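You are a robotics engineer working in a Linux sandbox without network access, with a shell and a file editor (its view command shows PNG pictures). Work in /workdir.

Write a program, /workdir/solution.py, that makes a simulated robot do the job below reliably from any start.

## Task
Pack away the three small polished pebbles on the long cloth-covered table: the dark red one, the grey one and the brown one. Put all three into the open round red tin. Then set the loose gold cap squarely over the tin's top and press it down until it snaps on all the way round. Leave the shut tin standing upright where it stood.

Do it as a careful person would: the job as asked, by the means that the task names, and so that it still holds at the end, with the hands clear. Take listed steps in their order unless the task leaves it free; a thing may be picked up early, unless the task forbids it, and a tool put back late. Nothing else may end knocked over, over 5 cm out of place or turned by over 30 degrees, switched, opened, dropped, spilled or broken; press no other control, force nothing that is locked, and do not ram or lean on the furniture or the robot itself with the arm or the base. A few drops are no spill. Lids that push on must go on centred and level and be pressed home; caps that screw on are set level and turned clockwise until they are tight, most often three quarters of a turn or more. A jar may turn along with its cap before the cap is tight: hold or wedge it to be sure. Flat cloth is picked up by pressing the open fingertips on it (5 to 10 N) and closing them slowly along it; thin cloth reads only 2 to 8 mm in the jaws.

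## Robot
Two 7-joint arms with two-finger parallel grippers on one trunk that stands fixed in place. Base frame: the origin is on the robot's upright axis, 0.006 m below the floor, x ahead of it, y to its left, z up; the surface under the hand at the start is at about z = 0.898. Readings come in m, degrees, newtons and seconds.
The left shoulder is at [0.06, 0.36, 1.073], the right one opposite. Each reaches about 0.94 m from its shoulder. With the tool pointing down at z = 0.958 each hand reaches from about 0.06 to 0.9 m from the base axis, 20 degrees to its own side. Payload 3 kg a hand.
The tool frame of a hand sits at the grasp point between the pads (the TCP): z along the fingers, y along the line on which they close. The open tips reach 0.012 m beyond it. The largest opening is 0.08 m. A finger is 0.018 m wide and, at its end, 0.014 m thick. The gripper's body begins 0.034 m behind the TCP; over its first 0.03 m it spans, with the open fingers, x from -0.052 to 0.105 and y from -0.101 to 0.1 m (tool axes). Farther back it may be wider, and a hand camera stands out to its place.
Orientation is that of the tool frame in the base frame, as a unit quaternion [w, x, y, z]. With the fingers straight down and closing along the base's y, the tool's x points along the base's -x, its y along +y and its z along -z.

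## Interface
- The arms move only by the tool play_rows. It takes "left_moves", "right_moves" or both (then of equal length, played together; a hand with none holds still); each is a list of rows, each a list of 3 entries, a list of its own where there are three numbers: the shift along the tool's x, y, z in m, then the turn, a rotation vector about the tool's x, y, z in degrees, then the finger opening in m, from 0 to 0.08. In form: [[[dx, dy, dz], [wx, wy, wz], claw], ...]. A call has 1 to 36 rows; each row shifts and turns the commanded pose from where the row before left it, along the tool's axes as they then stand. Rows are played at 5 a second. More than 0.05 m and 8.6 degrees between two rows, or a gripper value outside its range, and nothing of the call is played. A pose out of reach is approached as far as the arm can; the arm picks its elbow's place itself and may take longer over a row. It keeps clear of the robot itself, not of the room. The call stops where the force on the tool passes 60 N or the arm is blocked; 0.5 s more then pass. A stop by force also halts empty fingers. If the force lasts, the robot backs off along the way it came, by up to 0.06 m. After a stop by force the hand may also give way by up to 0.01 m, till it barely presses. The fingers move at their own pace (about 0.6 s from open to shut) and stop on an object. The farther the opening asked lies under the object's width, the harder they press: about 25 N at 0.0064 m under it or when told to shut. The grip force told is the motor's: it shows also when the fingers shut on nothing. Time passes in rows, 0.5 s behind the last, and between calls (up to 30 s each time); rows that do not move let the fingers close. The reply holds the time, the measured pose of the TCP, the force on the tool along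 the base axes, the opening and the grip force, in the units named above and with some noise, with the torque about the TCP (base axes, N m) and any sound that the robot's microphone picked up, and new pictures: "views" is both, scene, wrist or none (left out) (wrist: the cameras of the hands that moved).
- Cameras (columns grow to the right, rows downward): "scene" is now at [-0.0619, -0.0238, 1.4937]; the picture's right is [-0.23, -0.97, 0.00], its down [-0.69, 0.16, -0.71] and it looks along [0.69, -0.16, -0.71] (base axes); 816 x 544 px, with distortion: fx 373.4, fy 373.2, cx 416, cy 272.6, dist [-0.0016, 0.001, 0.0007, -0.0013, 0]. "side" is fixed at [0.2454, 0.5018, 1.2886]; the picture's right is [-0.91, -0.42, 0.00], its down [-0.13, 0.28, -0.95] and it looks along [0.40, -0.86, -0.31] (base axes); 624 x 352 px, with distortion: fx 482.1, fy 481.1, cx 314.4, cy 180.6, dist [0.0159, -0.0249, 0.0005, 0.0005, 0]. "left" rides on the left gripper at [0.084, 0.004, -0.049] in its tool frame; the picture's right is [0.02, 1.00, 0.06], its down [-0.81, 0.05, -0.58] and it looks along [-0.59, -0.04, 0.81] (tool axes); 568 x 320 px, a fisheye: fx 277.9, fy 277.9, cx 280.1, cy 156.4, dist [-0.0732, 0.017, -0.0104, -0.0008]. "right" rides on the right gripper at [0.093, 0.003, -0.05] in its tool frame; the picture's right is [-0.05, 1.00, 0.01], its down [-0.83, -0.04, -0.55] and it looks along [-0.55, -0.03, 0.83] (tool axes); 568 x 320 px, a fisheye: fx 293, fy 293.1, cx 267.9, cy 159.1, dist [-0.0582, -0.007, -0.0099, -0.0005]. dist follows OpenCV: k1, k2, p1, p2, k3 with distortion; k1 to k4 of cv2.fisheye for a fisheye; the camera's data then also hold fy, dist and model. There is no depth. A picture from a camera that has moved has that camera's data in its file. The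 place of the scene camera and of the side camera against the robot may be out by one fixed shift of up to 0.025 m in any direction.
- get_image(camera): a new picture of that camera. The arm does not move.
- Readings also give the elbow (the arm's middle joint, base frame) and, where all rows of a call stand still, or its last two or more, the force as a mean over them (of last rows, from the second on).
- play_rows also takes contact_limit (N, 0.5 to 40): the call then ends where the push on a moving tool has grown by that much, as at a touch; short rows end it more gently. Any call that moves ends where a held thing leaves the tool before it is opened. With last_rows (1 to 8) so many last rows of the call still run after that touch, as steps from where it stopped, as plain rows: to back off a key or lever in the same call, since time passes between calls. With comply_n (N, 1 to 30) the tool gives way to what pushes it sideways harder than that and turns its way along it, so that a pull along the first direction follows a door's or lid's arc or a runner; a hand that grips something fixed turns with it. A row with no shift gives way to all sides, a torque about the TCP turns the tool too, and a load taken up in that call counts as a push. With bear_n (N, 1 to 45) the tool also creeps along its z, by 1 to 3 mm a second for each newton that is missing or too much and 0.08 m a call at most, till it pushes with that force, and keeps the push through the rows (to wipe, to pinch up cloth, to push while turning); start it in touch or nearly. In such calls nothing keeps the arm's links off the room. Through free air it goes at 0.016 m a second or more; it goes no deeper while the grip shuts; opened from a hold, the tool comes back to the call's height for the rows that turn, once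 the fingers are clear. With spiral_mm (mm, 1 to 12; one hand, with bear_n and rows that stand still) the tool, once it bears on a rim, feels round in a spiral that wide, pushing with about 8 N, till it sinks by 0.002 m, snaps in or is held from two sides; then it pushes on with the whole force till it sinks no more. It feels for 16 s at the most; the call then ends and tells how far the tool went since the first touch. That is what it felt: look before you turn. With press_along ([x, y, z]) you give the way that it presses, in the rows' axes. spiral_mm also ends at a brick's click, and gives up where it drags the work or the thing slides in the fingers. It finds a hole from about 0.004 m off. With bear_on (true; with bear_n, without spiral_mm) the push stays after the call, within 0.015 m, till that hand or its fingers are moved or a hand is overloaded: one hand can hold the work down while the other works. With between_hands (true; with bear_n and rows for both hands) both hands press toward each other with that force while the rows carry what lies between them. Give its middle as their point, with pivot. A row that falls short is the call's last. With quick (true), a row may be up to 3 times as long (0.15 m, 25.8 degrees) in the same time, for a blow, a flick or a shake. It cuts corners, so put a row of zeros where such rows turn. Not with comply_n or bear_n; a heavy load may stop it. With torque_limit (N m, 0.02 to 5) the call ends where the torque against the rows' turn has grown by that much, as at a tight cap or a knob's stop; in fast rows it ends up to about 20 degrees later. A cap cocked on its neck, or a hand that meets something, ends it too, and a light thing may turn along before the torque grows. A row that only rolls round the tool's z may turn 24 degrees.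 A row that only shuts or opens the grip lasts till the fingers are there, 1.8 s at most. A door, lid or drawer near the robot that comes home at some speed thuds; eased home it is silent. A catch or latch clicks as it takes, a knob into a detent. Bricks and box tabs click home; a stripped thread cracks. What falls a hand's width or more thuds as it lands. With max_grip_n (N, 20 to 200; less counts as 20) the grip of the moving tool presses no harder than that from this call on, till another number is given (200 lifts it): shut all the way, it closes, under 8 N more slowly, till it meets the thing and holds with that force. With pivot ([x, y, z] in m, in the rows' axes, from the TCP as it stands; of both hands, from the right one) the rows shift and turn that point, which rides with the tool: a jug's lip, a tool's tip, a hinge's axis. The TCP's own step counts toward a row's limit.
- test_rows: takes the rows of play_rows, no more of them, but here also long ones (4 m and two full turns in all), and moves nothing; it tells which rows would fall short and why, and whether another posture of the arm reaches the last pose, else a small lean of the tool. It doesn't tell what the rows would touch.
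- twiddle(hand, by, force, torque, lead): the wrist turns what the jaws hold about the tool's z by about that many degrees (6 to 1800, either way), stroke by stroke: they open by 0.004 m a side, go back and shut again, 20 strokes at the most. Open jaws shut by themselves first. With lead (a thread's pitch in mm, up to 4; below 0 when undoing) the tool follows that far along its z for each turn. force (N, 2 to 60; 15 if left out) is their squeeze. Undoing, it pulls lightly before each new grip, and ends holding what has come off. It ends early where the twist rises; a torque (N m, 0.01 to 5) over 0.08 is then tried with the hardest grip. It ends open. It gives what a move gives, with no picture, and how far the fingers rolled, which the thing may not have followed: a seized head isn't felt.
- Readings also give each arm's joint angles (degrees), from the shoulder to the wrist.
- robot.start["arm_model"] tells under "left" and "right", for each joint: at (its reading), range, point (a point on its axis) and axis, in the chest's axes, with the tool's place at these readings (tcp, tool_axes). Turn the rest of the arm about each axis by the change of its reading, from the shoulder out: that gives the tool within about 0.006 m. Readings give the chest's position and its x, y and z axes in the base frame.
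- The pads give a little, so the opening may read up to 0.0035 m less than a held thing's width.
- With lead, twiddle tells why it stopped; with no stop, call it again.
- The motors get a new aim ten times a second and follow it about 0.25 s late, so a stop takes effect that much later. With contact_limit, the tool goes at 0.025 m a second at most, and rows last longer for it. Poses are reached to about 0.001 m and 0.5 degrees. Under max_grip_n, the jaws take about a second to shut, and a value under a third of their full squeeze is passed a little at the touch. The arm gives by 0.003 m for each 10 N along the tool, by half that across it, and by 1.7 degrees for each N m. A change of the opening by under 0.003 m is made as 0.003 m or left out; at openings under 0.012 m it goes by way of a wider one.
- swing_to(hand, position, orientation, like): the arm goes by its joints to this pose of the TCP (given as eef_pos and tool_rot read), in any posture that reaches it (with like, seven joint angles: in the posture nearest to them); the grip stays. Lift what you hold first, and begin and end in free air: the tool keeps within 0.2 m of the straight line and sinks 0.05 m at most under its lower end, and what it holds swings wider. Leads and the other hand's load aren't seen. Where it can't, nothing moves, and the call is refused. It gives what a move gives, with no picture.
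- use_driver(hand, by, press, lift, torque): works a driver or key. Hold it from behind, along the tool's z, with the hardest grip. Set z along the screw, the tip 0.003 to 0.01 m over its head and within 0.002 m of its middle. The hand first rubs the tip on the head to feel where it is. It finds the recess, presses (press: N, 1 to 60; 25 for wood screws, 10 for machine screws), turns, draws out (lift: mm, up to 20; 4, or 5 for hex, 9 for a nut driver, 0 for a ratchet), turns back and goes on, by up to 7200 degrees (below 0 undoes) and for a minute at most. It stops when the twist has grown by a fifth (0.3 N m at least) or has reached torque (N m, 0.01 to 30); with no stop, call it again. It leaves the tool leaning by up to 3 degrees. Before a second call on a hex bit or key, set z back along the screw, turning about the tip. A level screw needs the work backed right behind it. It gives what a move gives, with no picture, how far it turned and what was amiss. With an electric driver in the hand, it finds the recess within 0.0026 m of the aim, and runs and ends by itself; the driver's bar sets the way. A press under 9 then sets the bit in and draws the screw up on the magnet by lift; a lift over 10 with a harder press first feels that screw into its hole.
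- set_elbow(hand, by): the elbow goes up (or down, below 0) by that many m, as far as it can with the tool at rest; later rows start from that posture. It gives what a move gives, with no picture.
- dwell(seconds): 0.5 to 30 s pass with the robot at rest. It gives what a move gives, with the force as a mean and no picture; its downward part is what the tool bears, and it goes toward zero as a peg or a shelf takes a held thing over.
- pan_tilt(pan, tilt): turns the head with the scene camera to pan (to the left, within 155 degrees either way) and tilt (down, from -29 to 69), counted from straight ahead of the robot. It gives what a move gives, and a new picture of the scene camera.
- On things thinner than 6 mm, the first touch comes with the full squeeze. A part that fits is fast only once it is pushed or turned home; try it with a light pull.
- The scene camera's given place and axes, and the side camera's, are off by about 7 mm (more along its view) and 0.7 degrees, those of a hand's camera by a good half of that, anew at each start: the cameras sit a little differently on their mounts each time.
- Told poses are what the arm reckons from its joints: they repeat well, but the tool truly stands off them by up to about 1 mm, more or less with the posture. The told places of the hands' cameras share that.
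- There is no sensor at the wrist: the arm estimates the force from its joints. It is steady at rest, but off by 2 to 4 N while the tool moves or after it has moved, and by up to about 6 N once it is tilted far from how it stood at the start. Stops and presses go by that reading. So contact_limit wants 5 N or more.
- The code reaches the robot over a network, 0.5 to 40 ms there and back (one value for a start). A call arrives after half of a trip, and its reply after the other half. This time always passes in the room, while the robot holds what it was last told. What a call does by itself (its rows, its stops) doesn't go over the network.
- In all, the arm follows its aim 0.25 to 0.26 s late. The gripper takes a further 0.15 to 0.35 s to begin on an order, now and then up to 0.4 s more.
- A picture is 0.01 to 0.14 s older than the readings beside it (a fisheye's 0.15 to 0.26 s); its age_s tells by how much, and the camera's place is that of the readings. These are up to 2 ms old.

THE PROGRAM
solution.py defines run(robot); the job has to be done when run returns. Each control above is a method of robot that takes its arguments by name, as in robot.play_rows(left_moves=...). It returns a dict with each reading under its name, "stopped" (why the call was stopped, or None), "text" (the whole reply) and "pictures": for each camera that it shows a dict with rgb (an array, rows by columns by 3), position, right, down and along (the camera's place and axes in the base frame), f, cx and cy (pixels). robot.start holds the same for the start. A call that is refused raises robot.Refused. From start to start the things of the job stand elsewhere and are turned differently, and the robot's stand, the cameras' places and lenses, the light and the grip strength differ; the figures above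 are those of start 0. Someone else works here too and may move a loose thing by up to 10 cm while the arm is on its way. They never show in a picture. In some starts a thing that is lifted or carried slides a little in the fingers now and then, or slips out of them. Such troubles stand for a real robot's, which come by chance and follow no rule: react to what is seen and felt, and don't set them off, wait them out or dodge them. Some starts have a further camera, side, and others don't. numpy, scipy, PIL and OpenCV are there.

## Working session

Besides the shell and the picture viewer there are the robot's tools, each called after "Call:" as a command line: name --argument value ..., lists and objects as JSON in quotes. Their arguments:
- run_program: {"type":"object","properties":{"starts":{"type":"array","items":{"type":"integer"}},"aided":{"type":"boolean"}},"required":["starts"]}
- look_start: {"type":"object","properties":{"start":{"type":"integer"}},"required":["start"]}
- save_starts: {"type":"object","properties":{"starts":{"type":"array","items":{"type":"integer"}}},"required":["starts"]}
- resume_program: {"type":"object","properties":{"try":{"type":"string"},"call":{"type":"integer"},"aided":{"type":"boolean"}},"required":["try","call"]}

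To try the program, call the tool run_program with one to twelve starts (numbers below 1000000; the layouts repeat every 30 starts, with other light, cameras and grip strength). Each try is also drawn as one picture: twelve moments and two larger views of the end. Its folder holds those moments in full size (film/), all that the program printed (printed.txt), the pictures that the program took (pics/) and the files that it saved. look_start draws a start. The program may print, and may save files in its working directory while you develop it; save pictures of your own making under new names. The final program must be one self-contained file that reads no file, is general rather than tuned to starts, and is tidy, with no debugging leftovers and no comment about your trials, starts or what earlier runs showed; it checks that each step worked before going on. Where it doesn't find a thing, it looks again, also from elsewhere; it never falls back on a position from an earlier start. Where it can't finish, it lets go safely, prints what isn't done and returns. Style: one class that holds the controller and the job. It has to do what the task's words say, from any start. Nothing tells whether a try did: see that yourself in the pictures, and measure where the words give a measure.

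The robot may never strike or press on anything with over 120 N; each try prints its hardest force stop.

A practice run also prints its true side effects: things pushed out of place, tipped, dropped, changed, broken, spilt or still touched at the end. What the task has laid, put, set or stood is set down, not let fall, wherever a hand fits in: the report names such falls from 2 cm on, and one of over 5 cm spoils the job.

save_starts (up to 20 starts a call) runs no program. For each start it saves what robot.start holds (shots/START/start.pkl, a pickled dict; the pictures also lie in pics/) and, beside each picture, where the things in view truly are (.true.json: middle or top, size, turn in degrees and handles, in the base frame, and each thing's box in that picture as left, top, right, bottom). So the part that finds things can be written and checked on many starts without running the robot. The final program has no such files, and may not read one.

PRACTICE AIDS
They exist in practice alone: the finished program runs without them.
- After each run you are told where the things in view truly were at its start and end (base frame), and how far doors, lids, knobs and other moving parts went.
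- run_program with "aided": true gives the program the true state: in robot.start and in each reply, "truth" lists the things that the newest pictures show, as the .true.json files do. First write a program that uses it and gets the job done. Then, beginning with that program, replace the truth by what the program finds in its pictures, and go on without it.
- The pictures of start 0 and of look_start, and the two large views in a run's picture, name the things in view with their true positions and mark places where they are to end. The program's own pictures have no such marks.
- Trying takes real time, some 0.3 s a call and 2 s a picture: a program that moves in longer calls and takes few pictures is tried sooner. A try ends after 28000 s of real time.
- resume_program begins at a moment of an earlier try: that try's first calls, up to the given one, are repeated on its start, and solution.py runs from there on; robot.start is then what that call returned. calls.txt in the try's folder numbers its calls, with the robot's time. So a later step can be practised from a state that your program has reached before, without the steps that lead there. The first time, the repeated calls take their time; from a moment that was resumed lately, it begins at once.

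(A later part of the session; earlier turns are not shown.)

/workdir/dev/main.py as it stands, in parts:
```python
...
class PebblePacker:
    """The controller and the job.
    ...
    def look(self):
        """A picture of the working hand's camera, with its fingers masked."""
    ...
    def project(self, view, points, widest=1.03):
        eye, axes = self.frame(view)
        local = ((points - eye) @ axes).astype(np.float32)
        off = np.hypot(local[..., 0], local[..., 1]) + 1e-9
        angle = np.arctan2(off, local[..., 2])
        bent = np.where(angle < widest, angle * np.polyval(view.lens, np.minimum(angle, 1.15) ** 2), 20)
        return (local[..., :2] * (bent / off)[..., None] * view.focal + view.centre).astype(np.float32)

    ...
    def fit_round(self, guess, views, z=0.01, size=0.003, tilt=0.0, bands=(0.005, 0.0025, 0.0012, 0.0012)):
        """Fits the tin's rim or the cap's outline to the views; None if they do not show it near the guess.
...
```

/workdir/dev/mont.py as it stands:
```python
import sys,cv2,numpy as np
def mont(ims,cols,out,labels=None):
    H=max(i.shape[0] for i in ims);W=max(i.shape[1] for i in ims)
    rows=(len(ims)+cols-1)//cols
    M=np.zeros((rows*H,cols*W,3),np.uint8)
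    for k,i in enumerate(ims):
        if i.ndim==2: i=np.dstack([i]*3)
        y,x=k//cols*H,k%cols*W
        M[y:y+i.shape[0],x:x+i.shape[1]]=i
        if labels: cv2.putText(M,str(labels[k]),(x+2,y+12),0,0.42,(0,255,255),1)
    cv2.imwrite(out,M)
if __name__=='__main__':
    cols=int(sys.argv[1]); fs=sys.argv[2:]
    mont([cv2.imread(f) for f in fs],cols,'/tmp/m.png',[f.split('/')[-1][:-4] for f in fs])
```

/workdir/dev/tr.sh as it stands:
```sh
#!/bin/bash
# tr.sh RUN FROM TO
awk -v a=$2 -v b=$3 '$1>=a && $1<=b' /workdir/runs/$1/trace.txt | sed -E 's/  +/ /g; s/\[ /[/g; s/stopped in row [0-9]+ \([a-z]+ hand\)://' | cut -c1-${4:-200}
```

Call:
run_program --starts '[2,4,6,7,12,13]' --aided true

```text
start 2: the program ran to its end; ended at 309 s after 184 calls; force stops 0; side effects: none; picture: runs/010_start2/film.png
truly, at the start (base frame, m): garnet pebble middle [0.535, 0.068, 1.002], turned -120.0 degrees; tea tin middle [0.528, -0.013, 1.038], turned 167.0 degrees; quartz pebble middle [0.542, 0.157, 1.001], turned -107.0 degrees; jasper pebble middle [0.762, 0.102, 1.002], turned -178.0 degrees; lid middle [0.735, -0.191, 1.001], turned 5.0 degrees; wall switch craft lamp rocker middle [0.933, 0.368, 1.377], turned to 5.0 degrees (shut -5.0, open 5.0); copper round bell middle [0.891, 0.492, 1.43], turned to -0.0 degrees (shut -14.0, open 14.0)
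truly, at the end (base frame, m): garnet pebble middle [0.517, -0.002, 1.007], turned -102.0 degrees; tea tin middle [0.528, -0.013, 1.038], turned 166.0 degrees; quartz pebble middle [0.54, -0.007, 1.006], turned -140.0 degrees; jasper pebble middle [0.524, -0.028, 1.007], turned 161.0 degrees; lid middle [0.528, -0.013, 1.079], turned -2.0 degrees; key ring middle [0.659, 0.512, 1.031], turned 2.0 degrees; book middle [0.69, 0.516, 1.024], turned -33.0 degrees
truly, parts that move: wall switch craft lamp rocker turns from -5 (shut) to 5 (open) degrees: 5 at the start, 5 to 5 on the way, 5 at the end; copper round bell turns from -14 (shut) to 14 (open) degrees: -0 at the start, -0 to -0 on the way, -0 at the end; wall switch living lamp rocker turns from -5 (shut) to 5 (open) degrees: 5 at the start, 5 to 5 on the way, 5 at the end; floor heating thermostat plus button slides from 0 (shut) to 3 (open) mm: -0 at the start, -0 to -0 on the way, -0 at the end
The three pebbles are in the tin and its cap has snapped on.
cpu 19 s, robot 309 s, 184 calls

start 4: the program ran to its end; ended at 318 s after 185 calls; force stops 0; side effects: none; picture: runs/010_start4/film.png
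truly, at the start (base frame, m): garnet pebble middle [0.636, -0.201, 0.898], turned -25.0 degrees; tea tin middle [0.675, 0.175, 0.926], turned -112.0 degrees; quartz pebble middle [0.534, 0.365, 0.897], turned -35.0 degrees; jasper pebble middle [0.593, 0.385, 0.897], turned -63.0 degrees; wall switch craft lamp rocker middle [0.849, 0.474, 1.233], turned to 5.0 degrees (shut -5.0, open 5.0); wall switch living lamp rocker middle [0.846, 0.504, 1.233], turned to 5.0 degrees (shut -5.0, open 5.0); lid middle [0.698, -0.051, 0.896], turned 4.0 degrees; key ring middle [0.611, 0.564, 0.924], turned -22.0 degrees; letter middle [0.727, 0.35, 0.889], its own corners [[0.674, 0.247, 0.889], [0.793, 0.255, 0.889], [0.78, 0.454, 0.889], [0.661, 0.446, 0.889]], 100% lying open; book middle [0.64, 0.556, 0.917], turned -57.0 degrees; book middle [0.627, 0.578, 0.894], turned -54.0 degrees; book middle [0.628, 0.6, 0.906], turned -50.0 degrees; air conditioning thermostat minus button middle [0.826, 0.667, 1.193], slid to -0.0 (shut 0.0, open 0.003); wrapped bundle middle [0.828, 0.397, 0.905], turned 1.0 degrees; charging pad middle [0.813, -0.191, 0.895], turned 6.0 degrees; large round bell middle [0.791, 0.705, 1.288], turned to 0.0 degrees (shut -14.0, open 14.0)
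truly, at the end (base frame, m): garnet pebble middle [0.674, 0.184, 0.912], turned -113.0 degrees; tea tin middle [0.675, 0.174, 0.926], turned -111.0 degrees; quartz pebble middle [0.685, 0.172, 0.902], turned -60.0 degrees; jasper pebble middle [0.663, 0.17, 0.902], turned -60.0 degrees; stiff felt patch middle [0.587, -0.465, 0.891], turned 61.0 degrees; lid middle [0.675, 0.174, 0.958], turned 1.0 degrees; sewing machine start button middle [0.74, -0.474, 1.051], slid to -0.0 (shut 0.0, open 0.003); key ring middle [0.611, 0.564, 0.924], turned -22.0 degrees; stiff felt patch middle [0.548, -0.601, 0.891], turned 12.0 degrees; sewing machine presser foot lever middle [0.76, -0.439, 1.007], slid to 0.0 (shut 0.0, open 0.014); book middle [0.64, 0.556, 0.917], turned -57.0 degrees
truly, parts that move: wall switch craft lamp rocker turns from -5 (shut) to 5 (open) degrees: 5 at the start, 5 to 5 on the way, 5 at the end; wall switch living lamp rocker turns from -5 (shut) to 5 (open) degrees: 5 at the start, 5 to 5 on the way, 5 at the end; air conditioning thermostat minus button slides from 0 (shut) to 3 (open) mm: -0 at the start, -0 to -0 on the way, -0 at the end; large round bell turns from -14 (shut) to 14 (open) degrees: 0 at the start, 0 to 0 on the way, 0 at the end; sewing machine start button slides from 0 (shut) to 3 (open) mm: -0 at the start, -0 to -0 on the way, -0 at the end; sewing machine presser foot lever slides from 0 (shut) to 14 (open) mm: 0 at the start, 0 to 0 on the way, 0 at the end; sewing machine needle bar slides from 0 (shut) to 19 (open) mm: 0 at the start, 0 to 0 on the way, 0 at the end; air conditioning thermostat power button slides from 0 (shut) to 3 (open) mm: -0 at the start, -0 to -0 on the way, -0 at the end
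The three pebbles are in the tin and its cap has snapped on.
cpu 19 s, robot 318 s, 185 calls

start 6: the program ran to its end; ended at 316 s after 187 calls; force stops 0; side effects: none; picture: runs/010_start6/film.png
truly, at the start (base frame, m): garnet pebble middle [0.643, 0.066, 0.992], turned -156.0 degrees; tea tin middle [0.588, -0.162, 1.026], turned 134.0 degrees; quartz pebble middle [0.681, 0.206, 0.991], turned -79.0 degrees; jasper pebble middle [0.837, 0.083, 0.992], turned 53.0 degrees
truly, at the end (base frame, m): garnet pebble middle [0.573, -0.154, 0.993], turned 69.0 degrees; tea tin middle [0.589, -0.161, 1.026], turned 133.0 degrees; quartz pebble middle [0.599, -0.151, 0.996], turned 9.0 degrees; jasper pebble middle [0.589, -0.177, 0.996], turned -161.0 degrees; lid middle [0.589, -0.161, 1.064], turned -1.0 degrees; stiff felt patch middle [0.513, -0.554, 0.985], turned -11.0 degrees
truly, parts that move: sewing machine presser foot lever slides from 0 (shut) to 15 (open) mm: 0 at the start, 0 to 0 on the way, 0 at the end; wall switch craft lamp rocker turns from -5 (shut) to 5 (open) degrees: 5 at the start, 5 to 5 on the way, 5 at the end; wall switch living lamp rocker turns from -5 (shut) to 5 (open) degrees: 5 at the start, 5 to 5 on the way, 5 at the end
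The three pebbles are in the tin and its cap has snapped on.
cpu 19 s, robot 316 s, 187 calls

start 7: the program ran to its end; ended at 311 s after 180 calls; force stops 0; side effects: none; picture: runs/010_start7/film.png
truly, at the start (base frame, m): garnet pebble middle [0.828, 0.112, 0.929], turned -71.0 degrees; tea tin middle [0.604, -0.12, 0.963], turned -25.0 degrees; quartz pebble middle [0.864, 0.079, 0.928], turned 60.0 degrees; jasper pebble middle [0.678, 0.305, 0.928], turned 154.0 degrees; lid middle [0.749, -0.086, 0.928], turned 8.0 degrees
truly, at the end (base frame, m): garnet pebble middle [0.599, -0.107, 0.936], turned 123.0 degrees; tea tin middle [0.605, -0.121, 0.963], turned -24.0 degrees; quartz pebble middle [0.588, -0.125, 0.935], turned -109.0 degrees; jasper pebble middle [0.611, -0.132, 0.934], turned 64.0 degrees; lid middle [0.605, -0.121, 1.0], turned 10.0 degrees; stiff felt patch middle [0.616, -0.512, 0.922], turned -44.0 degrees; sewing machine start button middle [0.771, -0.518, 1.086], slid to -0.0 (shut 0.0, open 0.003)
truly, parts that move: sewing machine start button slides from 0 (shut) to 3 (open) mm: -0 at the start, -0 to -0 on the way, -0 at the end; sewing machine presser foot lever slides from 0 (shut) to 14 (open) mm: 0 at the start, 0 to 0 on the way, 0 at the end; sewing machine needle bar slides from 0 (shut) to 19 (open) mm: 0 at the start, 0 to 0 on the way, 0 at the end; floor heating thermostat minus button slides from 0 (shut) to 3 (open) mm: -0 at the start, -0 to -0 on the way, -0 at the end; floor heating thermostat power button slides from 0 (shut) to 3 (open) mm: -0 at the start, -0 to -0 on the way, -0 at the end
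The three pebbles are in the tin and its cap has snapped on.
cpu 18 s, robot 310 s, 180 calls

start 12: the program ran to its end; ended at 427 s after 256 calls; force stops 0; side effects: none; picture: runs/010_start12/film.png
truly, at the start (base frame, m): garnet pebble middle [0.582, -0.221, 1.03], turned 54.0 degrees; tea tin middle [0.667, 0.068, 1.067], turned -95.0 degrees; quartz pebble middle [0.756, 0.243, 1.029], turned 113.0 degrees; jasper pebble middle [0.726, 0.402, 1.029], turned 128.0 degrees; lid middle [0.748, -0.164, 1.029], turned 0.0 degrees
truly, at the end (base frame, m): garnet pebble middle [0.678, 0.082, 1.034], turned 116.0 degrees; tea tin middle [0.661, 0.071, 1.067], turned -97.0 degrees; quartz pebble middle [0.664, 0.056, 1.037], turned -163.0 degrees; jasper pebble middle [0.648, 0.075, 1.035], turned -47.0 degrees; stiff felt patch middle [0.506, -0.631, 1.022], turned 2.0 degrees; lid middle [0.661, 0.071, 1.108], turned 31.0 degrees
truly, parts that move: wall switch craft lamp rocker turns from -5 (shut) to 5 (open) degrees: 5 at the start, 5 to 5 on the way, 5 at the end; wall switch living lamp rocker turns from -5 (shut) to 5 (open) degrees: 5 at the start, 5 to 5 on the way, 5 at the end; sewing machine presser foot lever slides from 0 (shut) to 16 (open) mm: 0 at the start, 0 to 0 on the way, 0 at the end
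Setback: the cap does not go over the tin's rim
The three pebbles are in the tin and its cap has snapped on.
cpu 23 s, robot 427 s, 256 calls

start 13: the program ran to its end; ended at 1500 s after 939 calls; force stops 0; side effects: tea tin was pushed out of place; stone garnet was dropped, not set down; picture: runs/010_start13/film.png
truly, at the start (base frame, m): garnet pebble middle [0.673, -0.382, 1.02], turned 126.0 degrees; tea tin middle [0.774, -0.024, 1.053], turned -79.0 degrees; quartz pebble middle [0.628, -0.11, 1.019], turned 29.0 degrees; jasper pebble middle [0.68, -0.017, 1.019], turned 37.0 degrees
truly, at the end (base frame, m): garnet pebble middle [0.576, -0.14, 1.023], turned 73.0 degrees; tea tin middle [0.585, -0.13, 1.053], turned -117.0 degrees; quartz pebble middle [0.597, -0.139, 1.023], turned 57.0 degrees; jasper pebble middle [0.581, -0.114, 1.024], turned -171.0 degrees; key ring middle [0.712, 0.458, 1.049], turned -20.0 degrees
truly, parts that move: sewing machine presser foot lever slides from 0 (shut) to 15 (open) mm: 0 at the start, 0 to 0 on the way, 0 at the end; sewing machine start button slides from 0 (shut) to 3 (open) mm: -0 at the start, -0 to -0 on the way, -0 at the end; sewing machine needle bar slides from 0 (shut) to 21 (open) mm: 0 at the start, 0 to 0 on the way, 0 at the end
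Setback: the red or brown pebble slipped out of the fingers
Setback: the pebble could not be brought into the tin's mouth
Setback: the pebble could not be brought into the tin's mouth
Setback: the pebble could not be brought into the tin's mouth
Setback: the pebble could not be brought into the tin's mouth
Setback: the pebble could not be brought into the tin's mouth
Setback: the pebble could not be brought into the tin's mouth
Setback: the tin is no longer to be seen where it was
Setback: the pebble could not be brought into the tin's mouth
Setback: the pebble could not be brought into the tin's mouth
Setback: the grey pebble slipped out of the fingers
Setback: the red or brown pebble slipped out of the fingers
Setback: not all of the pebbles were found
Setback: not all of the pebbles were found
Not done: 3 pebbles are not packed, and the tin is not known to be shut.
cpu 65 s, robot 1500 s, 939 calls
```

```bash
cd /workdir; dev/tr.sh 010_start13 30 135 230 | grep -v '= move.*0.00[345] ->' | sed -E 's/up\[0. 0.\]//g; s/fit_round.*->/fit/; s/(refind|plan_grasp|best_pose) .* ->/\1/' | head -90
```

```text
 30 41.6 = move [0.62 -0.16 1.2265 110. 0. ] 0.04 -> True at [0.6199 -0.1598 1.2267] F[-0.2 0.9 -0.2] w0.0800 
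 31 41.6 < survey -> [view,view,view,view] 
 31 41.6 = calibrate [view,view,view,view] [0.003,0.0025,0.0015] -> None table 1.0120 {'left': array([-0.0003, -0.0004, -0.0003, -0.0052, 0.0016, -0.0032]), 'right': array([-0. , -0.0001, 0.0024, 0.0048, 0.0045, 0.0053])}
 31 41.6 = fit <tin [0.7721 -0.0224 1.0703] r29.68 h79.5  (101, 101, 0.32) > 
 31 41.6 = fit <cap [0.7206 -0.2377 1.0287] r34.00 h16.2 up[-0.01 0.033] (151, 151, 0.13) > 
 31 41.6 = take_stock [view,view,view,view] -> None 
 31 41.6 > feel_table 
 31 41.6 = best_pose [right,[0.59 0.04 1.024 109.4115 0. ]] 
 31 41.6 > travel [0.59 0.04 1.024 109.4115 0. ]
 33 54.9 = creep [0.59 0.04 1.036 109.4115 0. ] -> True at [0.589 0.0405 1.035 ] F[1.2 -0.3 0.9] w0.0800 
 34 57.9 = move [0.59 0.04 1.012 109.4115 0. ] 0.0015 -> False at [0.5895 0.0406 1.0231] F[0.6 1.1 1.7] w0.0800  the force on the tool change 
 34 57.9 = creep [0.59 0.04 1.012 109.4115 0. ] 0.0015 6 -> False at [0.5895 0.0406 1.0231] F[0.6 1.1 1.7] w0.0800  the force on the tool change 
 35 59.8 = move [0.5895 0.0406 1.1195 109.2842 0.1597] 0.02 -> True at [0.5887 0.0405 1.1196] F[1.3 1.1 0.8] w0.0800 
 35 59.8 = calibrate [view,view,view,view] [0.0025,0.0015,0.0012] -> None table 1.0111 {'left': array([-0.0003, -0.0008, 0.0003, -0.0051, 0.0017, -0.0031]), 'right': array([0.0005, -0.0006, 0.0029, 0.0044, 0.0032, 0.0049])}
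 35 59.8 = fit <tin [0.7721 -0.0224 1.0697] r29.82 h79.9  (100, 100, 0.33) > 
 35 59.8 = fit <cap [0.7205 -0.2378 1.0278] r34.06 h16.2 up[-0.01 0.03] (154, 154, 0.14) > 
 35 59.8 = take_stock [view,view,view,view] -> None 
 35 59.8 > pack <reddish [0.6796 -0.0164 1.0301] r14.90 h19.0  1.20>
 35 59.8 > take <reddish [0.6796 -0.0164 1.0301] r14.90 h19.0  1.20>
 35 59.8 = plan_grasp [right,[0.6796 -0.0164 1.0256 28.3992 0. ],0.052,True] 
 36 68.0 = grip 0.08 -> None at [0.5888 0.0405 1.1195] F[1.3 1.1 0.3] w0.0800 
 36 68.0 > travel [0.6796 -0.0164 1.0256 28.3992 0. ]
 38 71.3 = refind True <reddish [0.6798 -0.015 1.0301] r16.31 h19.0  1.44> TRUE garn[0.673 -0.382 1.031] tea [0.774 -0.024 1.095] quar[0.628 -0.11 1.
 38 71.3 > travel [0.6798 -0.015 1.0256 28.3992 0. ]
 40 73.7 = grip 0.052 -> None at [0.6801 -0.0145 1.1196] F[0.1 -0.4 0.7] w0.0520 
 41 77.0 = creep [0.6798 -0.015 1.0606 28.3992 0. ] -> True at [0.6799 -0.0145 1.0603] F[0.4 0.9 1.7] w0.0520 
 42 77.0 = refind True <reddish [0.6806 -0.0137 1.0301] r18.48 h19.0  1.12> TRUE garn[0.673 -0.382 1.031] tea [0.774 -0.024 1.095] quar[0.628 -0.11 1.
 43 78.5 = creep [0.6806 -0.0137 1.0501 28.3992 0. ] -> True at [0.6806 -0.0139 1.0499] F[0.7 -0.2 0.8] w0.0520 
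 43 78.5 = settle [0.6806 -0.0137 1.0501 28.3992 0. ] 0.0005 -> None at [0.6806 -0.0139 1.0499] F[0.7 -0.2 0.8] w0.0520 
 44 81.2 = creep [0.6806 -0.0137 1.0256 28.3992 0. ] 0.003 6 -> True at [0.6803 -0.0138 1.0258] F[1.5 0.4 2.1] w0.0520 
 46 83.4 = grip 0 -> None at [0.6803 -0.0137 1.0258] F[1.3 0.5 1.7] w0.0223 
 47 85.3 = move [0.6806 -0.0137 1.0606 28.3992 0. ] 0.008 -> True at [0.6803 -0.0134 1.0606] F[1.4 -0.4 0.1] w0.0223 
 48 86.8 = move [0.6806 -0.0137 1.1197 28.3992 -0. ] 0.02 -> True at [0.6806 -0.0138 1.1199] F[0.3 0.9 0.7] w0.0223 
 48 86.8 < take -> True 
 48 86.8 = best_pose [right,[0.7721 -0.0224 1.0856 176.7975 -15. ]] 
 48 86.8 > travel [0.7721 -0.0224 1.0856 176.7975 -15. ]
 50 92.2 = fit None 
 50 92.2 = fit None 
 50 92.2 = refind False <tin [0.7721 -0.0224 1.0697] r29.82 h58.6  (100, 100, 0.33) > TRUE garn[0.673 -0.382 1.031] tea [0.774 -0.024 1.095]
 50 92.2 > look_around [0.7721 -0.0224 1.0697]
 50 92.2 > travel [0.7486 -0.0432 1.2411 176.7975 -15. ]
 52 94.1 > travel [0.7142 -0.0192 1.2411 176.7975 -15. ]
 54 95.4 < look_around -> [view,view] 
 54 95.4 = fit <tin [0.7732 -0.0177 1.0698] r29.89 h58.7  (25, 26, 0.33) > 
 54 95.4 = refind True <tin [0.7732 -0.0177 1.0698] r29.89 h58.7  (25, 26, 0.33) > TRUE garn[0.673 -0.382 1.031] tea [0.774 -0.024 1.09
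 54 95.4 > travel [0.7721 -0.0177 1.0856 176.7975 -15. ]
 56 99.1 = creep [0.7721 -0.0177 1.0856 176.7975 -15. ] 0.004 6 -> False at [0.7723 -0.0168 1.1101] F[0. 1.4 0.9] w0.0223  the force on the tool changed 
 56 99.1 = best_pose [right,[0.7732 -0.0177 1.0857 219.6412 -15. ]] 
 56 99.1 > travel [0.7732 -0.0177 1.0857 219.6412 -15. ]
 57 100.2 = move [0.7723 -0.0168 1.1198 176.7354 -15.2821] 0.02 -> True at [0.7724 -0.0172 1.1193] F[0. 1.3 0.7] w0.0223 
 59 102.5 = fit None 
 59 102.5 = fit None 
 59 102.5 = refind False <tin [0.7732 -0.0177 1.0698] r29.89 h58.7  (25, 26, 0.33) > TRUE garn[0.673 -0.382 1.031] tea [0.774 -0.024 1.096] qu
 59 102.5 > look_around [0.7732 -0.0177 1.0698]
 59 102.5 > travel [0.7455 -0.0262 1.2411 219.6412 -15. ]
 61 104.4 > travel [0.7286 -0.0547 1.2411 219.6412 -15. ]
 63 105.8 < look_around -> [view,view] 
 63 105.8 = fit <tin [0.7723 -0.0201 1.0699] r29.98 h58.9  (23, 24, 0.54) > 
 63 105.8 = refind True <tin [0.7723 -0.0201 1.0699] r29.98 h58.9  (23, 24, 0.54) > TRUE garn[0.673 -0.382 1.031] tea [0.774 -0.024 1.096
 63 105.8 > travel [0.7714 -0.0207 1.0857 219.6412 -15. ]
 65 110.1 = creep [0.7714 -0.0207 1.0857 219.6412 -15. ] 0.004 6 -> False at [0.772 -0.0213 1.0927] F[1.3 -0.3 0.7] w0.0223  the force on the tool changed 
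 65 110.1 = best_pose [right,[0.7723 -0.0201 1.0859 49.2315 15. ]] 
 65 110.1 > travel [0.7723 -0.0201 1.0859 49.2315 15. ]
 66 111.4 = move [0.772 -0.0213 1.12 219.5946 -14.5812] 0.02 -> True at [0.7714 -0.0215 1.1203] F[0.7 0.2 0.4] w0.0223 
 69 120.7 = fit <tin [0.7725 -0.0219 1.0704] r30.06 h59.1  (23, 25, 0.39) > 
 69 120.7 = refind True <tin [0.7725 -0.0219 1.0704] r30.06 h59.1  (23, 25, 0.39) > TRUE garn[0.673 -0.382 1.031] tea [0.773 -0.022 1.096] qua
 69 120.7 > travel [0.7715 -0.0231 1.0859 49.2315 15. ]
 71 124.3 = creep [0.7715 -0.0231 1.0859 49.2315 15. ] 0.004 6 -> False at [0.7708 -0.0234 1.0932] F[0.2 -0.5 1.8] w0.0209  the force on the tool change 
 71 124.3 = best_pose [right,[0.7725 -0.0219 1.0863 0.4503 15. ]] 
 71 124.3 > travel [0.7725 -0.0219 1.0863 0.4503 15. ]
 72 125.6 = move [0.7708 -0.0234 1.1202 49.6569 14.9208] 0.02 -> True at [0.7707 -0.0234 1.1197] F[-1.1 -0.3 -0.1] w0.0209 
 73 128.4 ! travel RuntimeError('the red or brown pebble slipped out of the fingers')
 73 128.4 ! pack RuntimeError('the red or brown pebble slipped out of the fingers')
 73 128.4 ! advance RuntimeError('the red or brown pebble slipped out of the fingers')
 73 128.4 > advance 1
 73 128.4 > survey 0.03
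 73 128.4 > park 
 74 131.1 = move [0.52 -0.2 1.2311 0.2043 15.0609] 0.04 -> True at [0.5197 -0.2001 1.2305] F[-0.1 -0.2 1.5] w0.0000 
 75 133.2 = move [0.38,-0.34,1.3111088129305084,0] 0.04 -> True at [0.3799 -0.3411 1.3105] F[0.2 0.3 1. ] w0.0000 
 75 133.2 > park 
 76 134.9 = grip 0.08 -> None at [0.3802 -0.3407 1.3105] F[0.4 0.7 1. ] w0.0796 
 77 136.4 = move [0.43 -0.24 1.3111 0. -12. ] 0.04 -> True at [0.4302 -0.2406 1.3111] F[-0.1 0.1 -0.2] w0.0796 
 79 138.3 = move [0.57 -0.18 1.2611 0. -15. ] 0.04 -> True at [0.5696 -0.1803 1.2609] F[-0.6 0.5 0.1] w0.0796 
 81 141.4 = move [0.57 -0.08 1.2311 -70. 0. ] 0.04 -> True at [0.5696 -0.0804 1.2312] F[0.4 0. 1.3] w0.0796 
 83 144.5 = move [0.53 -0.02 1.1811 0. -10. ] 0.04 -> True at [0.5297 -0.0208 1.1813] F[0.1 0.3 1.1] w0.0796 
 85 148.6 = move [0.59 -0.16 1.2311 110. 0. ] 0.04 -> True at [0.5897 -0.1606 1.2308] F[-0.2 0.9 0.1] w0.0796 
 86 148.6 > park 
 87 152.8 = move [0.38,-0.34,1.3111088129305084,0] 0.04 -> True at [0.3802 -0.3408 1.3108] F[0.7 0.2 0.6] w0.0796 
 87 152.8 > park 
 88 153.7 = grip 0.08 -> None at [0.38 0.3396 1.3068] F[-0.1 1.5 -0.7] w0.0800 
```

View /workdir/runs/010_start13/film.png

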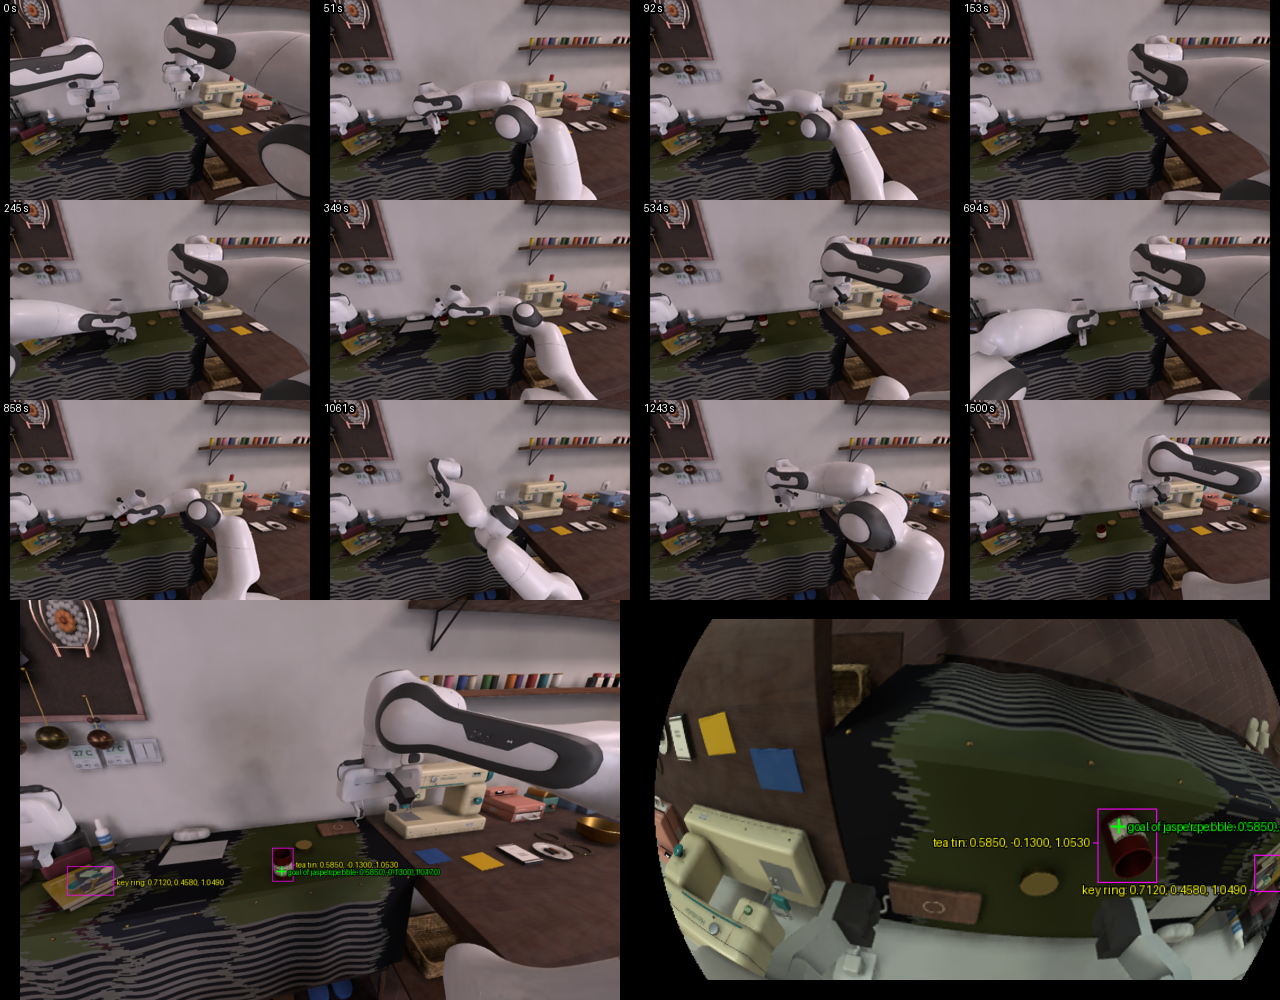

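```bash
cd /workdir && cat > dev/replay.py <<'EOF'
import sys,glob,time,pickle,copy; sys.path.insert(0,'/workdir/dev')
from main import *
from mont import mont
np.set_printoptions(precision=2,suppress=True,linewidth=200)
class Fake:
    def get_image(s,camera): return s.r
class Run:
    def __init__(s,name):
        s.name=name; D=pickle.load(open(glob.glob('/workdir/runs/%s/log.pkl'%name)[0],'rb')); s.D=D; s.log=D['log']
        s.T0={t['name']:t for t in D['start'].get('truth') or []}
    def state(s,k):
        R=Fake(); R.start=s.D['start']; P=PebblePacker(R); vars(P).update(copy.deepcopy(s.D['states'][k][2])); return P
    def states(s,name): return [(k,st[1]) for k,st in enumerate(s.D['states']) if st[0]==name]
    def views(s,P,n,count):
        idx=[k for k in range(n) if s.log[k][0]=='get_image'][-count:]; V=[]
        keep=P.hand,P.now
        for k in idx:
            j=k
            while 'left_eef_pos' not in s.log[j][2]: j-=1
            P.now=s.log[j][2]; P.hand=s.log[k][1]['camera']; P.robot.r=s.log[k][2]; v=P.look(); v.T=s.log[k][3]; v.n=k+1; V.append(v)
        P.hand,P.now=keep
        return V
def top(T,n): return np.array([*T[n]['centre'][:2],T[n]['foot_top_z'][1]])
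def crop(P,v,p,half=50,scale=3):
    c=P.project(v,np.array([p]),1.5)[0]
    im=cv2.getRectSubPix(v.image.astype(np.uint8),(2*half,2*half),(float(np.clip(c[0],0,567)),float(np.clip(c[1],0,319))))
    return cv2.resize(im[...,::-1],None,fx=scale,fy=scale,interpolation=cv2.INTER_CUBIC)
EOF
cat > /tmp/a.py <<'EOF'
from replay import *
r=Run('010_start13'); k,n=r.states('take_stock')[1]; P=r.state(k); V=r.views(P,n,10)
t=top(V[-1].T,'tea tin')
mont([crop(P,v,t-[0,0,0.02],60,2) for v in V],5,'/tmp/m.png')
EOF
PYTHONPATH=dev python3 /tmp/a.py; dev/tr.sh 010_start12 120 215 230 | grep -E 'creep|sight|slip_over|fit_round|grip' | sed -E 's/up\[0. 0.\]//g; s/fit_round.*->/fit/; s/(refind|plan_grasp|best_pose) .* ->/\1/; s/(garn|jasp|quar)\[[^]]*\] ?//g' | head -50
```

```text
 120 213.7 = fit <cap [0.7488 -0.162 1.0385] r37.05 h17.7 up[0.001 0. ] (61, 63, 0.12) > 
 121 215.3 = creep [0.7488 -0.162 1.0624 -2.745 5. ] -> True at [0.7485 -0.1613 1.0624] F[-3.9 0.5 2. ] w0.0799 
 126 222.5 = creep [0.7488 -0.162 1.0379 -2.745 5. ] 0.003 6 -> True at [0.7487 -0.1619 1.0377] F[-2.3 -1.6 3. ] w0.0799 
 128 225.3 = grip 0 -> None at [0.7487 -0.162 1.0378] F[-2.3 -1.6 3.1] w0.0745 
 132 231.9 = fit <tin [0.663 0.0755 1.1131] r35.12 h92.8  (41, 41, 0.18) > 
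 134 233.1 = fit <cap [0.6626 0.0735 1.1647] r37.04 h17.7 up[-0. -0.002] (34, 37, 0.18) > 
 134 233.1 = sight -> None [-0.0005 0.0012 0.0002 -0.0788 0.003 -0.9969] TRUE tea [0.662 0.073 1.114] lid[0.663 0.071 1.165]
 134 233.1 > slip_over [0.6632 0.0743 1.1309 29.0105 4.5174]
 135 234.5 = creep [0.6732 0.0799 1.1423 29.0105 -7.4826] 0.004 6 -> False at [0.6663 0.074 1.1552] F[-0.8 0.1 0.6] w0.0745 
 135 234.5 < slip_over -> False 
 138 236.7 = fit <tin [0.663 0.0754 1.1132] r35.12 h92.8  (40, 40, 0.24) > 
 140 237.9 = fit <cap [0.6625 0.077 1.1635] r37.05 h17.7 up[0.007 -0.001] (35, 38, 0.18) > 
 140 237.9 = sight -> None [-0.0007 0.001 -0.0001 -0.0831 -0.0017 -0.9965] TRUE tea [0.662 0.073 1.114] lid[0.662 0.074 1.164]
 140 237.9 > slip_over [0.6629 0.0742 1.1307 29.1616 4.7688]
 141 239.1 = creep [0.6729 0.0798 1.1421 29.1616 -7.2312] 0.004 6 -> False at [0.6661 0.0774 1.1557] F[0.1 0.8 1.6] w0.0745 
 141 239.1 < slip_over -> False 
 144 241.4 = fit <tin [0.6629 0.0751 1.1129] r35.05 h92.7  (41, 41, 0.2) > 
 146 242.6 = fit <cap [0.6624 0.0765 1.163 ] r37.05 h17.7 up[0.003 0.007] (31, 37, 0.15) > 
 146 242.6 = sight -> None [-0.0001 0.001 -0.0001 -0.086 0.0017 -0.9963] TRUE tea [0.662 0.073 1.114] lid[0.663 0.074 1.163]
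 146 242.6 > slip_over [0.6633 0.0742 1.1305 29.1557 4.9324]
 147 244.5 = creep [0.6734 0.0798 1.1418 29.1557 -7.0676] 0.004 6 -> False at [0.6662 0.077 1.155 ] F[-2.2 -1.9 2.8] w0.0745 
 147 244.5 < slip_over -> False 
 150 246.8 = fit <tin [0.6627 0.0759 1.1131] r35.10 h92.8  (41, 41, 0.17) > 
 152 248.7 = fit <cap [0.6631 0.076 1.1633] r37.05 h17.7 up[-0.012 -0.002] (33, 36, 0.12) > 
 152 248.7 = sight -> None [-0.0007 0.0013 -0.0002 -0.0753 0.0065 -0.9971] TRUE tea [0.662 0.073 1.114] lid[0.663 0.073 1.164]
 152 248.7 > slip_over [0.6627 0.0744 1.1305 29.1391 4.3177]
 153 250.1 = creep [0.6727 0.08 1.142 29.1391 -7.6823] 0.004 6 -> False at [0.6664 0.0768 1.1546] F[0.7 -1.1 -0.6] w0.0745 
 153 250.1 < slip_over -> False 
 156 259.3 = creep [0.6 -0.1215 1.0497 29.4535 4.3177] -> True at [0.5995 -0.122 1.0509] F[-3. 0.3 3.2] w0.0745 
 157 261.8 = creep [0.6 -0.1215 1.0317 29.4535 4.3177] 0.002 6 -> False at [0.5997 -0.1214 1.0378] F[-1. 0.7 2.3] w0.0745  the force on the tool change 
 158 263.1 = grip 0.0945 -> None at [0.5997 -0.1214 1.0378] F[-1.1 0.5 2.1] w0.0799 
 161 269.1 = grip 0.08 -> None at [0.3805 -0.3399 1.3207] F[-1.8 1.4 -0.5] w0.0799 
 173 289.0 = grip 0.08 -> None at [0.3811 0.3402 1.3223] F[1.5 0. 0.2] w0.0799 
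 183 303.0 = fit <tin [0.662 0.0734 1.1136] r35.35 h93.4  (319, 321, 0.26) > 
 183 303.0 = fit <cap [0.5985 -0.1218 1.0408] r36.96 h17.6 up[-0.004 -0.022] (202, 203, 0.23) > 
 184 306.8 = grip 0.08 -> None at [0.5911 0.1606 1.2411] F[1.1 0.2 0.9] w0.0799 
 186 309.7 = fit <cap [0.5997 -0.1225 1.0394] r36.98 h17.6 up[0.011 -0.009] (35, 36, 0.12) > 
 188 311.9 = grip 0.08 -> None at [0.5996 -0.1219 1.1619] F[0. -1.2 1.1] w0.0799 
 189 316.6 = creep [0.5997 -0.1225 1.0727 -108.0954 0. ] -> True at [0.5996 -0.1207 1.0705] F[0.7 -1.8 2. ] w0.0799 
 190 316.6 = fit <cap [0.5999 -0.1228 1.0386] r36.98 h17.6 up[0.002 -0.005] (51, 51, 0.11) > 
 191 318.2 = creep [0.5999 -0.1228 1.0622 -108.0954 0. ] -> True at [0.5997 -0.1208 1.0601] F[0.9 -0.2 1.8] w0.0799 
 193 322.1 = creep [0.5999 -0.1228 1.0377 -108.0954 0. ] 0.003 6 -> True at [0.6003 -0.1228 1.0376] F[1. -0.7 1.4] w0.0799 
 195 324.6 = grip 0 -> None at [0.6003 -0.1228 1.0377] F[1. -0.8 1.5] w0.0756 
 199 330.8 = fit <tin [0.6624 0.0716 1.113 ] r35.19 h92.8  (32, 32, 0.26) > 
 201 332.0 = fit <cap [0.6631 0.0722 1.1644] r36.98 h17.6 up[0.001 -0.006] (64, 70, 0.29) > 
 201 332.0 = sight -> None [-0.0004 0.0005 -0.0003 0.0088 -0.0041 -1. ] TRUE tea [0.662 0.073 1.114] lid[0.663 0.072 1.165]
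 201 332.0 > slip_over [0.662 0.0722 1.1304 -109.9725 -0.5014]
 202 334.4 = creep [0.6581 0.0614 1.1418 -109.9725 -12.5014] 0.004 6 -> True at [0.6593 0.0611 1.1426] F[1.8 0. 0.6] w0.0756 
 204 338.1 = creep [0.6581 0.0614 1.1341 -109.9725 -12.5014] 0.001 6 -> True at [0.6579 0.0609 1.1351] F[2. 1.1 1.5] w0.0756 
 205 341.0 = creep [0.6616 0.0708 1.1341 -109.9725 -12.5014] 0.001 6 -> True at [0.6618 0.0705 1.1347] F[1.9 0.8 1.2] w0.0756 Traceback (most recent call last):
  File "/tmp/a.py", line 1, in <module>
    from replay import *
  File "/workdir/dev/replay.py", line 2, in <module>
    from main import *
  File "/workdir/dev/main.py", line 4, in <module>
    import cv2
ModuleNotFoundError: No module named 'cv2'
```

View /tmp/m.png

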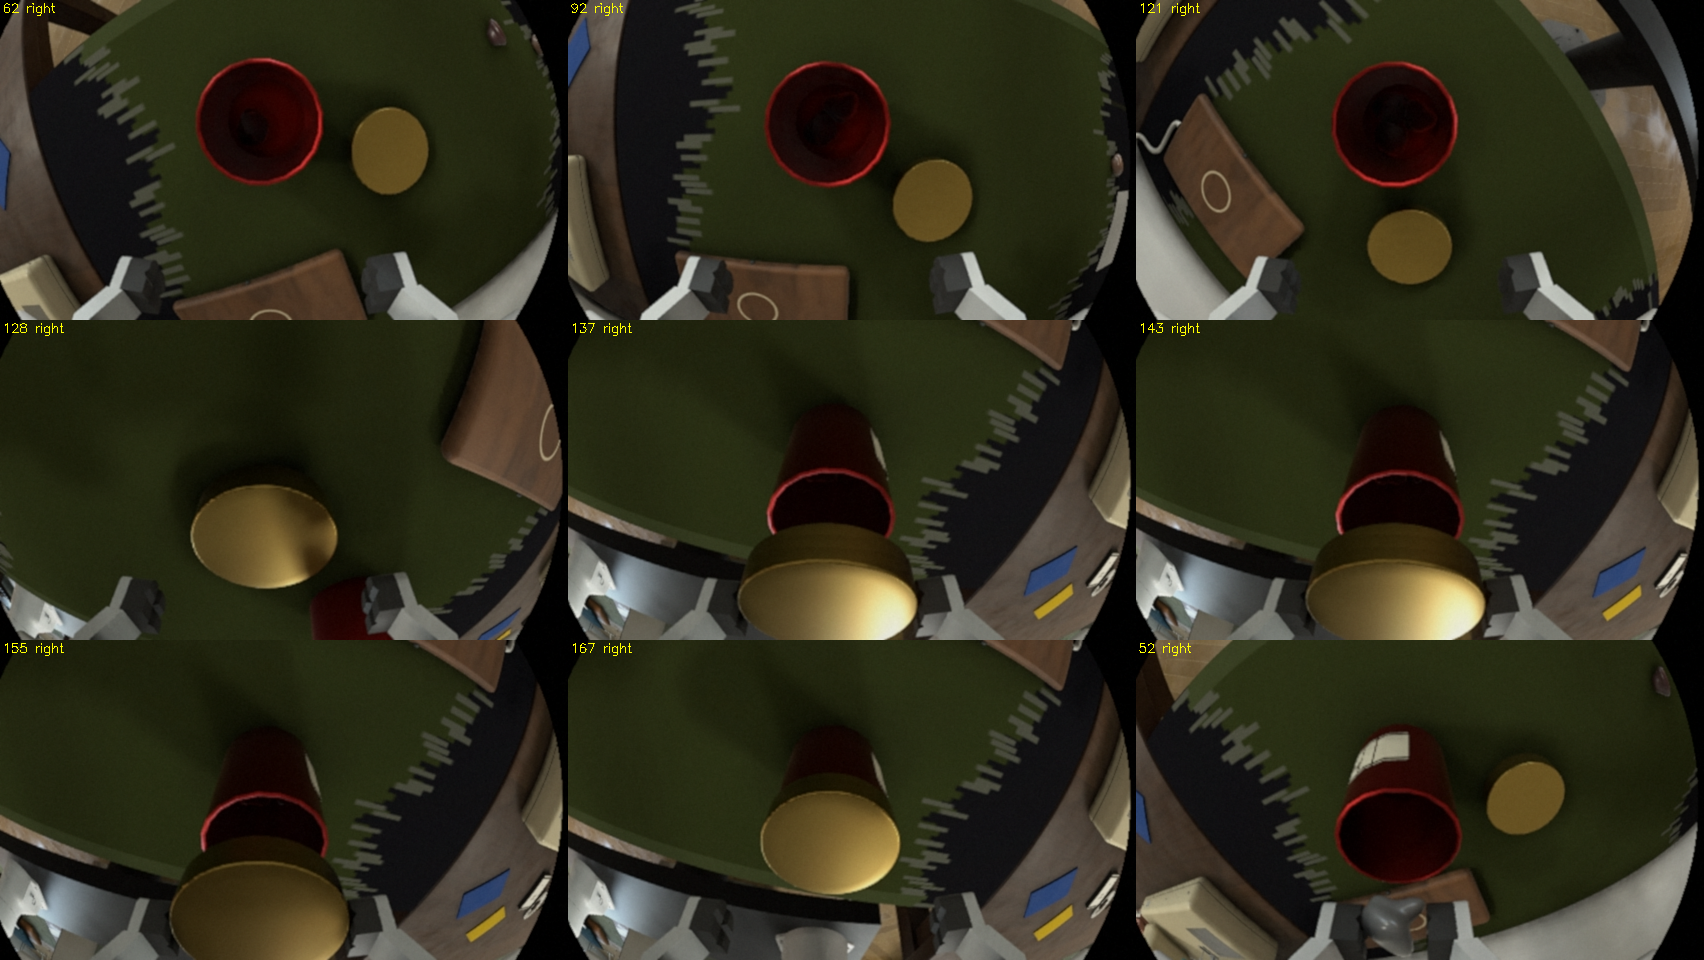

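```bash
cd /workdir && cat > py <<'EOF'
#!/bin/bash
PYTHONPATH=$PYTHONPATH:/workdir/dev exec python3 "$@"
EOF
chmod +x py; ./py /tmp/a.py; cat > dev/tr.sh <<'EOF'
#!/bin/bash
# tr.sh RUN FROM TO [PATTERN]
awk -v a=$2 -v b=$3 '$1+0>=a && $1+0<=b' /workdir/runs/$1/trace.txt | grep -E "${4:-.}" | sed -E 's/  +/ /g; s/\[ /[/g; s/stopped in row [0-9]+ \([a-z]+ hand\)://; s/ up\[0. 0.\]//g; s/fit_round.*->/fit/; s/(refind|plan_grasp|best_pose) .* ->/\1/; s/ w0.0(799|800)//; s/the force on the tool change.?//' | cut -c1-${5:-200}
EOF
dev/tr.sh 010_start12 35 118 'refind <tin|-> <tin|0.004 6|best_pose' | sed -E 's/(garn|jasp|quar|lid)\[[^]]*\]? ?//g'
```

```text
 35 60.8 = fit <tin [0.6674 0.0687 1.1137] r35.34 h94.7 (374, 374, 0.21) > 
 50 96.1 = best_pose [left,[0.6674 0.0687 1.1277 5.4073 0. ]] 
 52 98.4 = fit <tin [0.6688 0.0691 1.1129] r35.13 h92.9 (72, 72, 0.13) > 
 52 98.4 = refind True <tin [0.6688 0.0691 1.1129] r35.13 h92.9 (72, 72, 0.13) > TRUE tea [0.667 0.068 1.114] 
 54 102.3 = creep [0.6689 0.0691 1.1277 5.4073 0. ] 0.004 6 -> True at [0.6685 0.0695 1.128 ] F[1. 0.2 1.3] w0.0335 
 55 102.3 = fit <tin [0.6689 0.0689 1.1133] r35.18 h93.0 (39, 39, 0.26) > 
 76 136.1 = best_pose [right,[0.6688 0.0691 1.1283 168.3747 -10. ]] 
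 78 140.8 = fit <tin [0.6611 0.0699 1.1124] r34.96 h92.4 (55, 55, 0.26) > 
 78 140.8 = refind True <tin [0.6611 0.0699 1.1124] r34.96 h92.4 (55, 55, 0.26) > TRUE tea [0.664 0.069 1.114] 
 80 144.7 = creep [0.6599 0.0701 1.1283 168.3747 -10. ] 0.004 6 -> True at [0.6601 0.0703 1.1288] F[-0.8 -1.6 3.1] w0.0232 
 81 144.7 = fit <tin [0.6611 0.07 1.1127] r35.00 h92.5 (47, 47, 0.24) > 
 102 183.7 = best_pose [left,[0.6611 0.0699 1.1264 72.1672 0. ]] 
 104 187.0 = fit <tin [0.6618 0.0722 1.1136] r35.25 h93.2 (57, 57, 0.2) > 
 104 187.0 = refind True <tin [0.6618 0.0722 1.1136] r35.25 h93.2 (57, 57, 0.2) > TRUE tea [0.662 0.07 1.114] 
 106 191.1 = creep [0.6617 0.0719 1.1264 72.1672 0. ] 0.004 6 -> True at [0.6609 0.0716 1.1262] F[-0.8 -0.8 1. ] w0.0216 
 107 191.1 = fit <tin [0.6617 0.0721 1.1137] r35.23 h93.1 (45, 46, 0.31) > 
```

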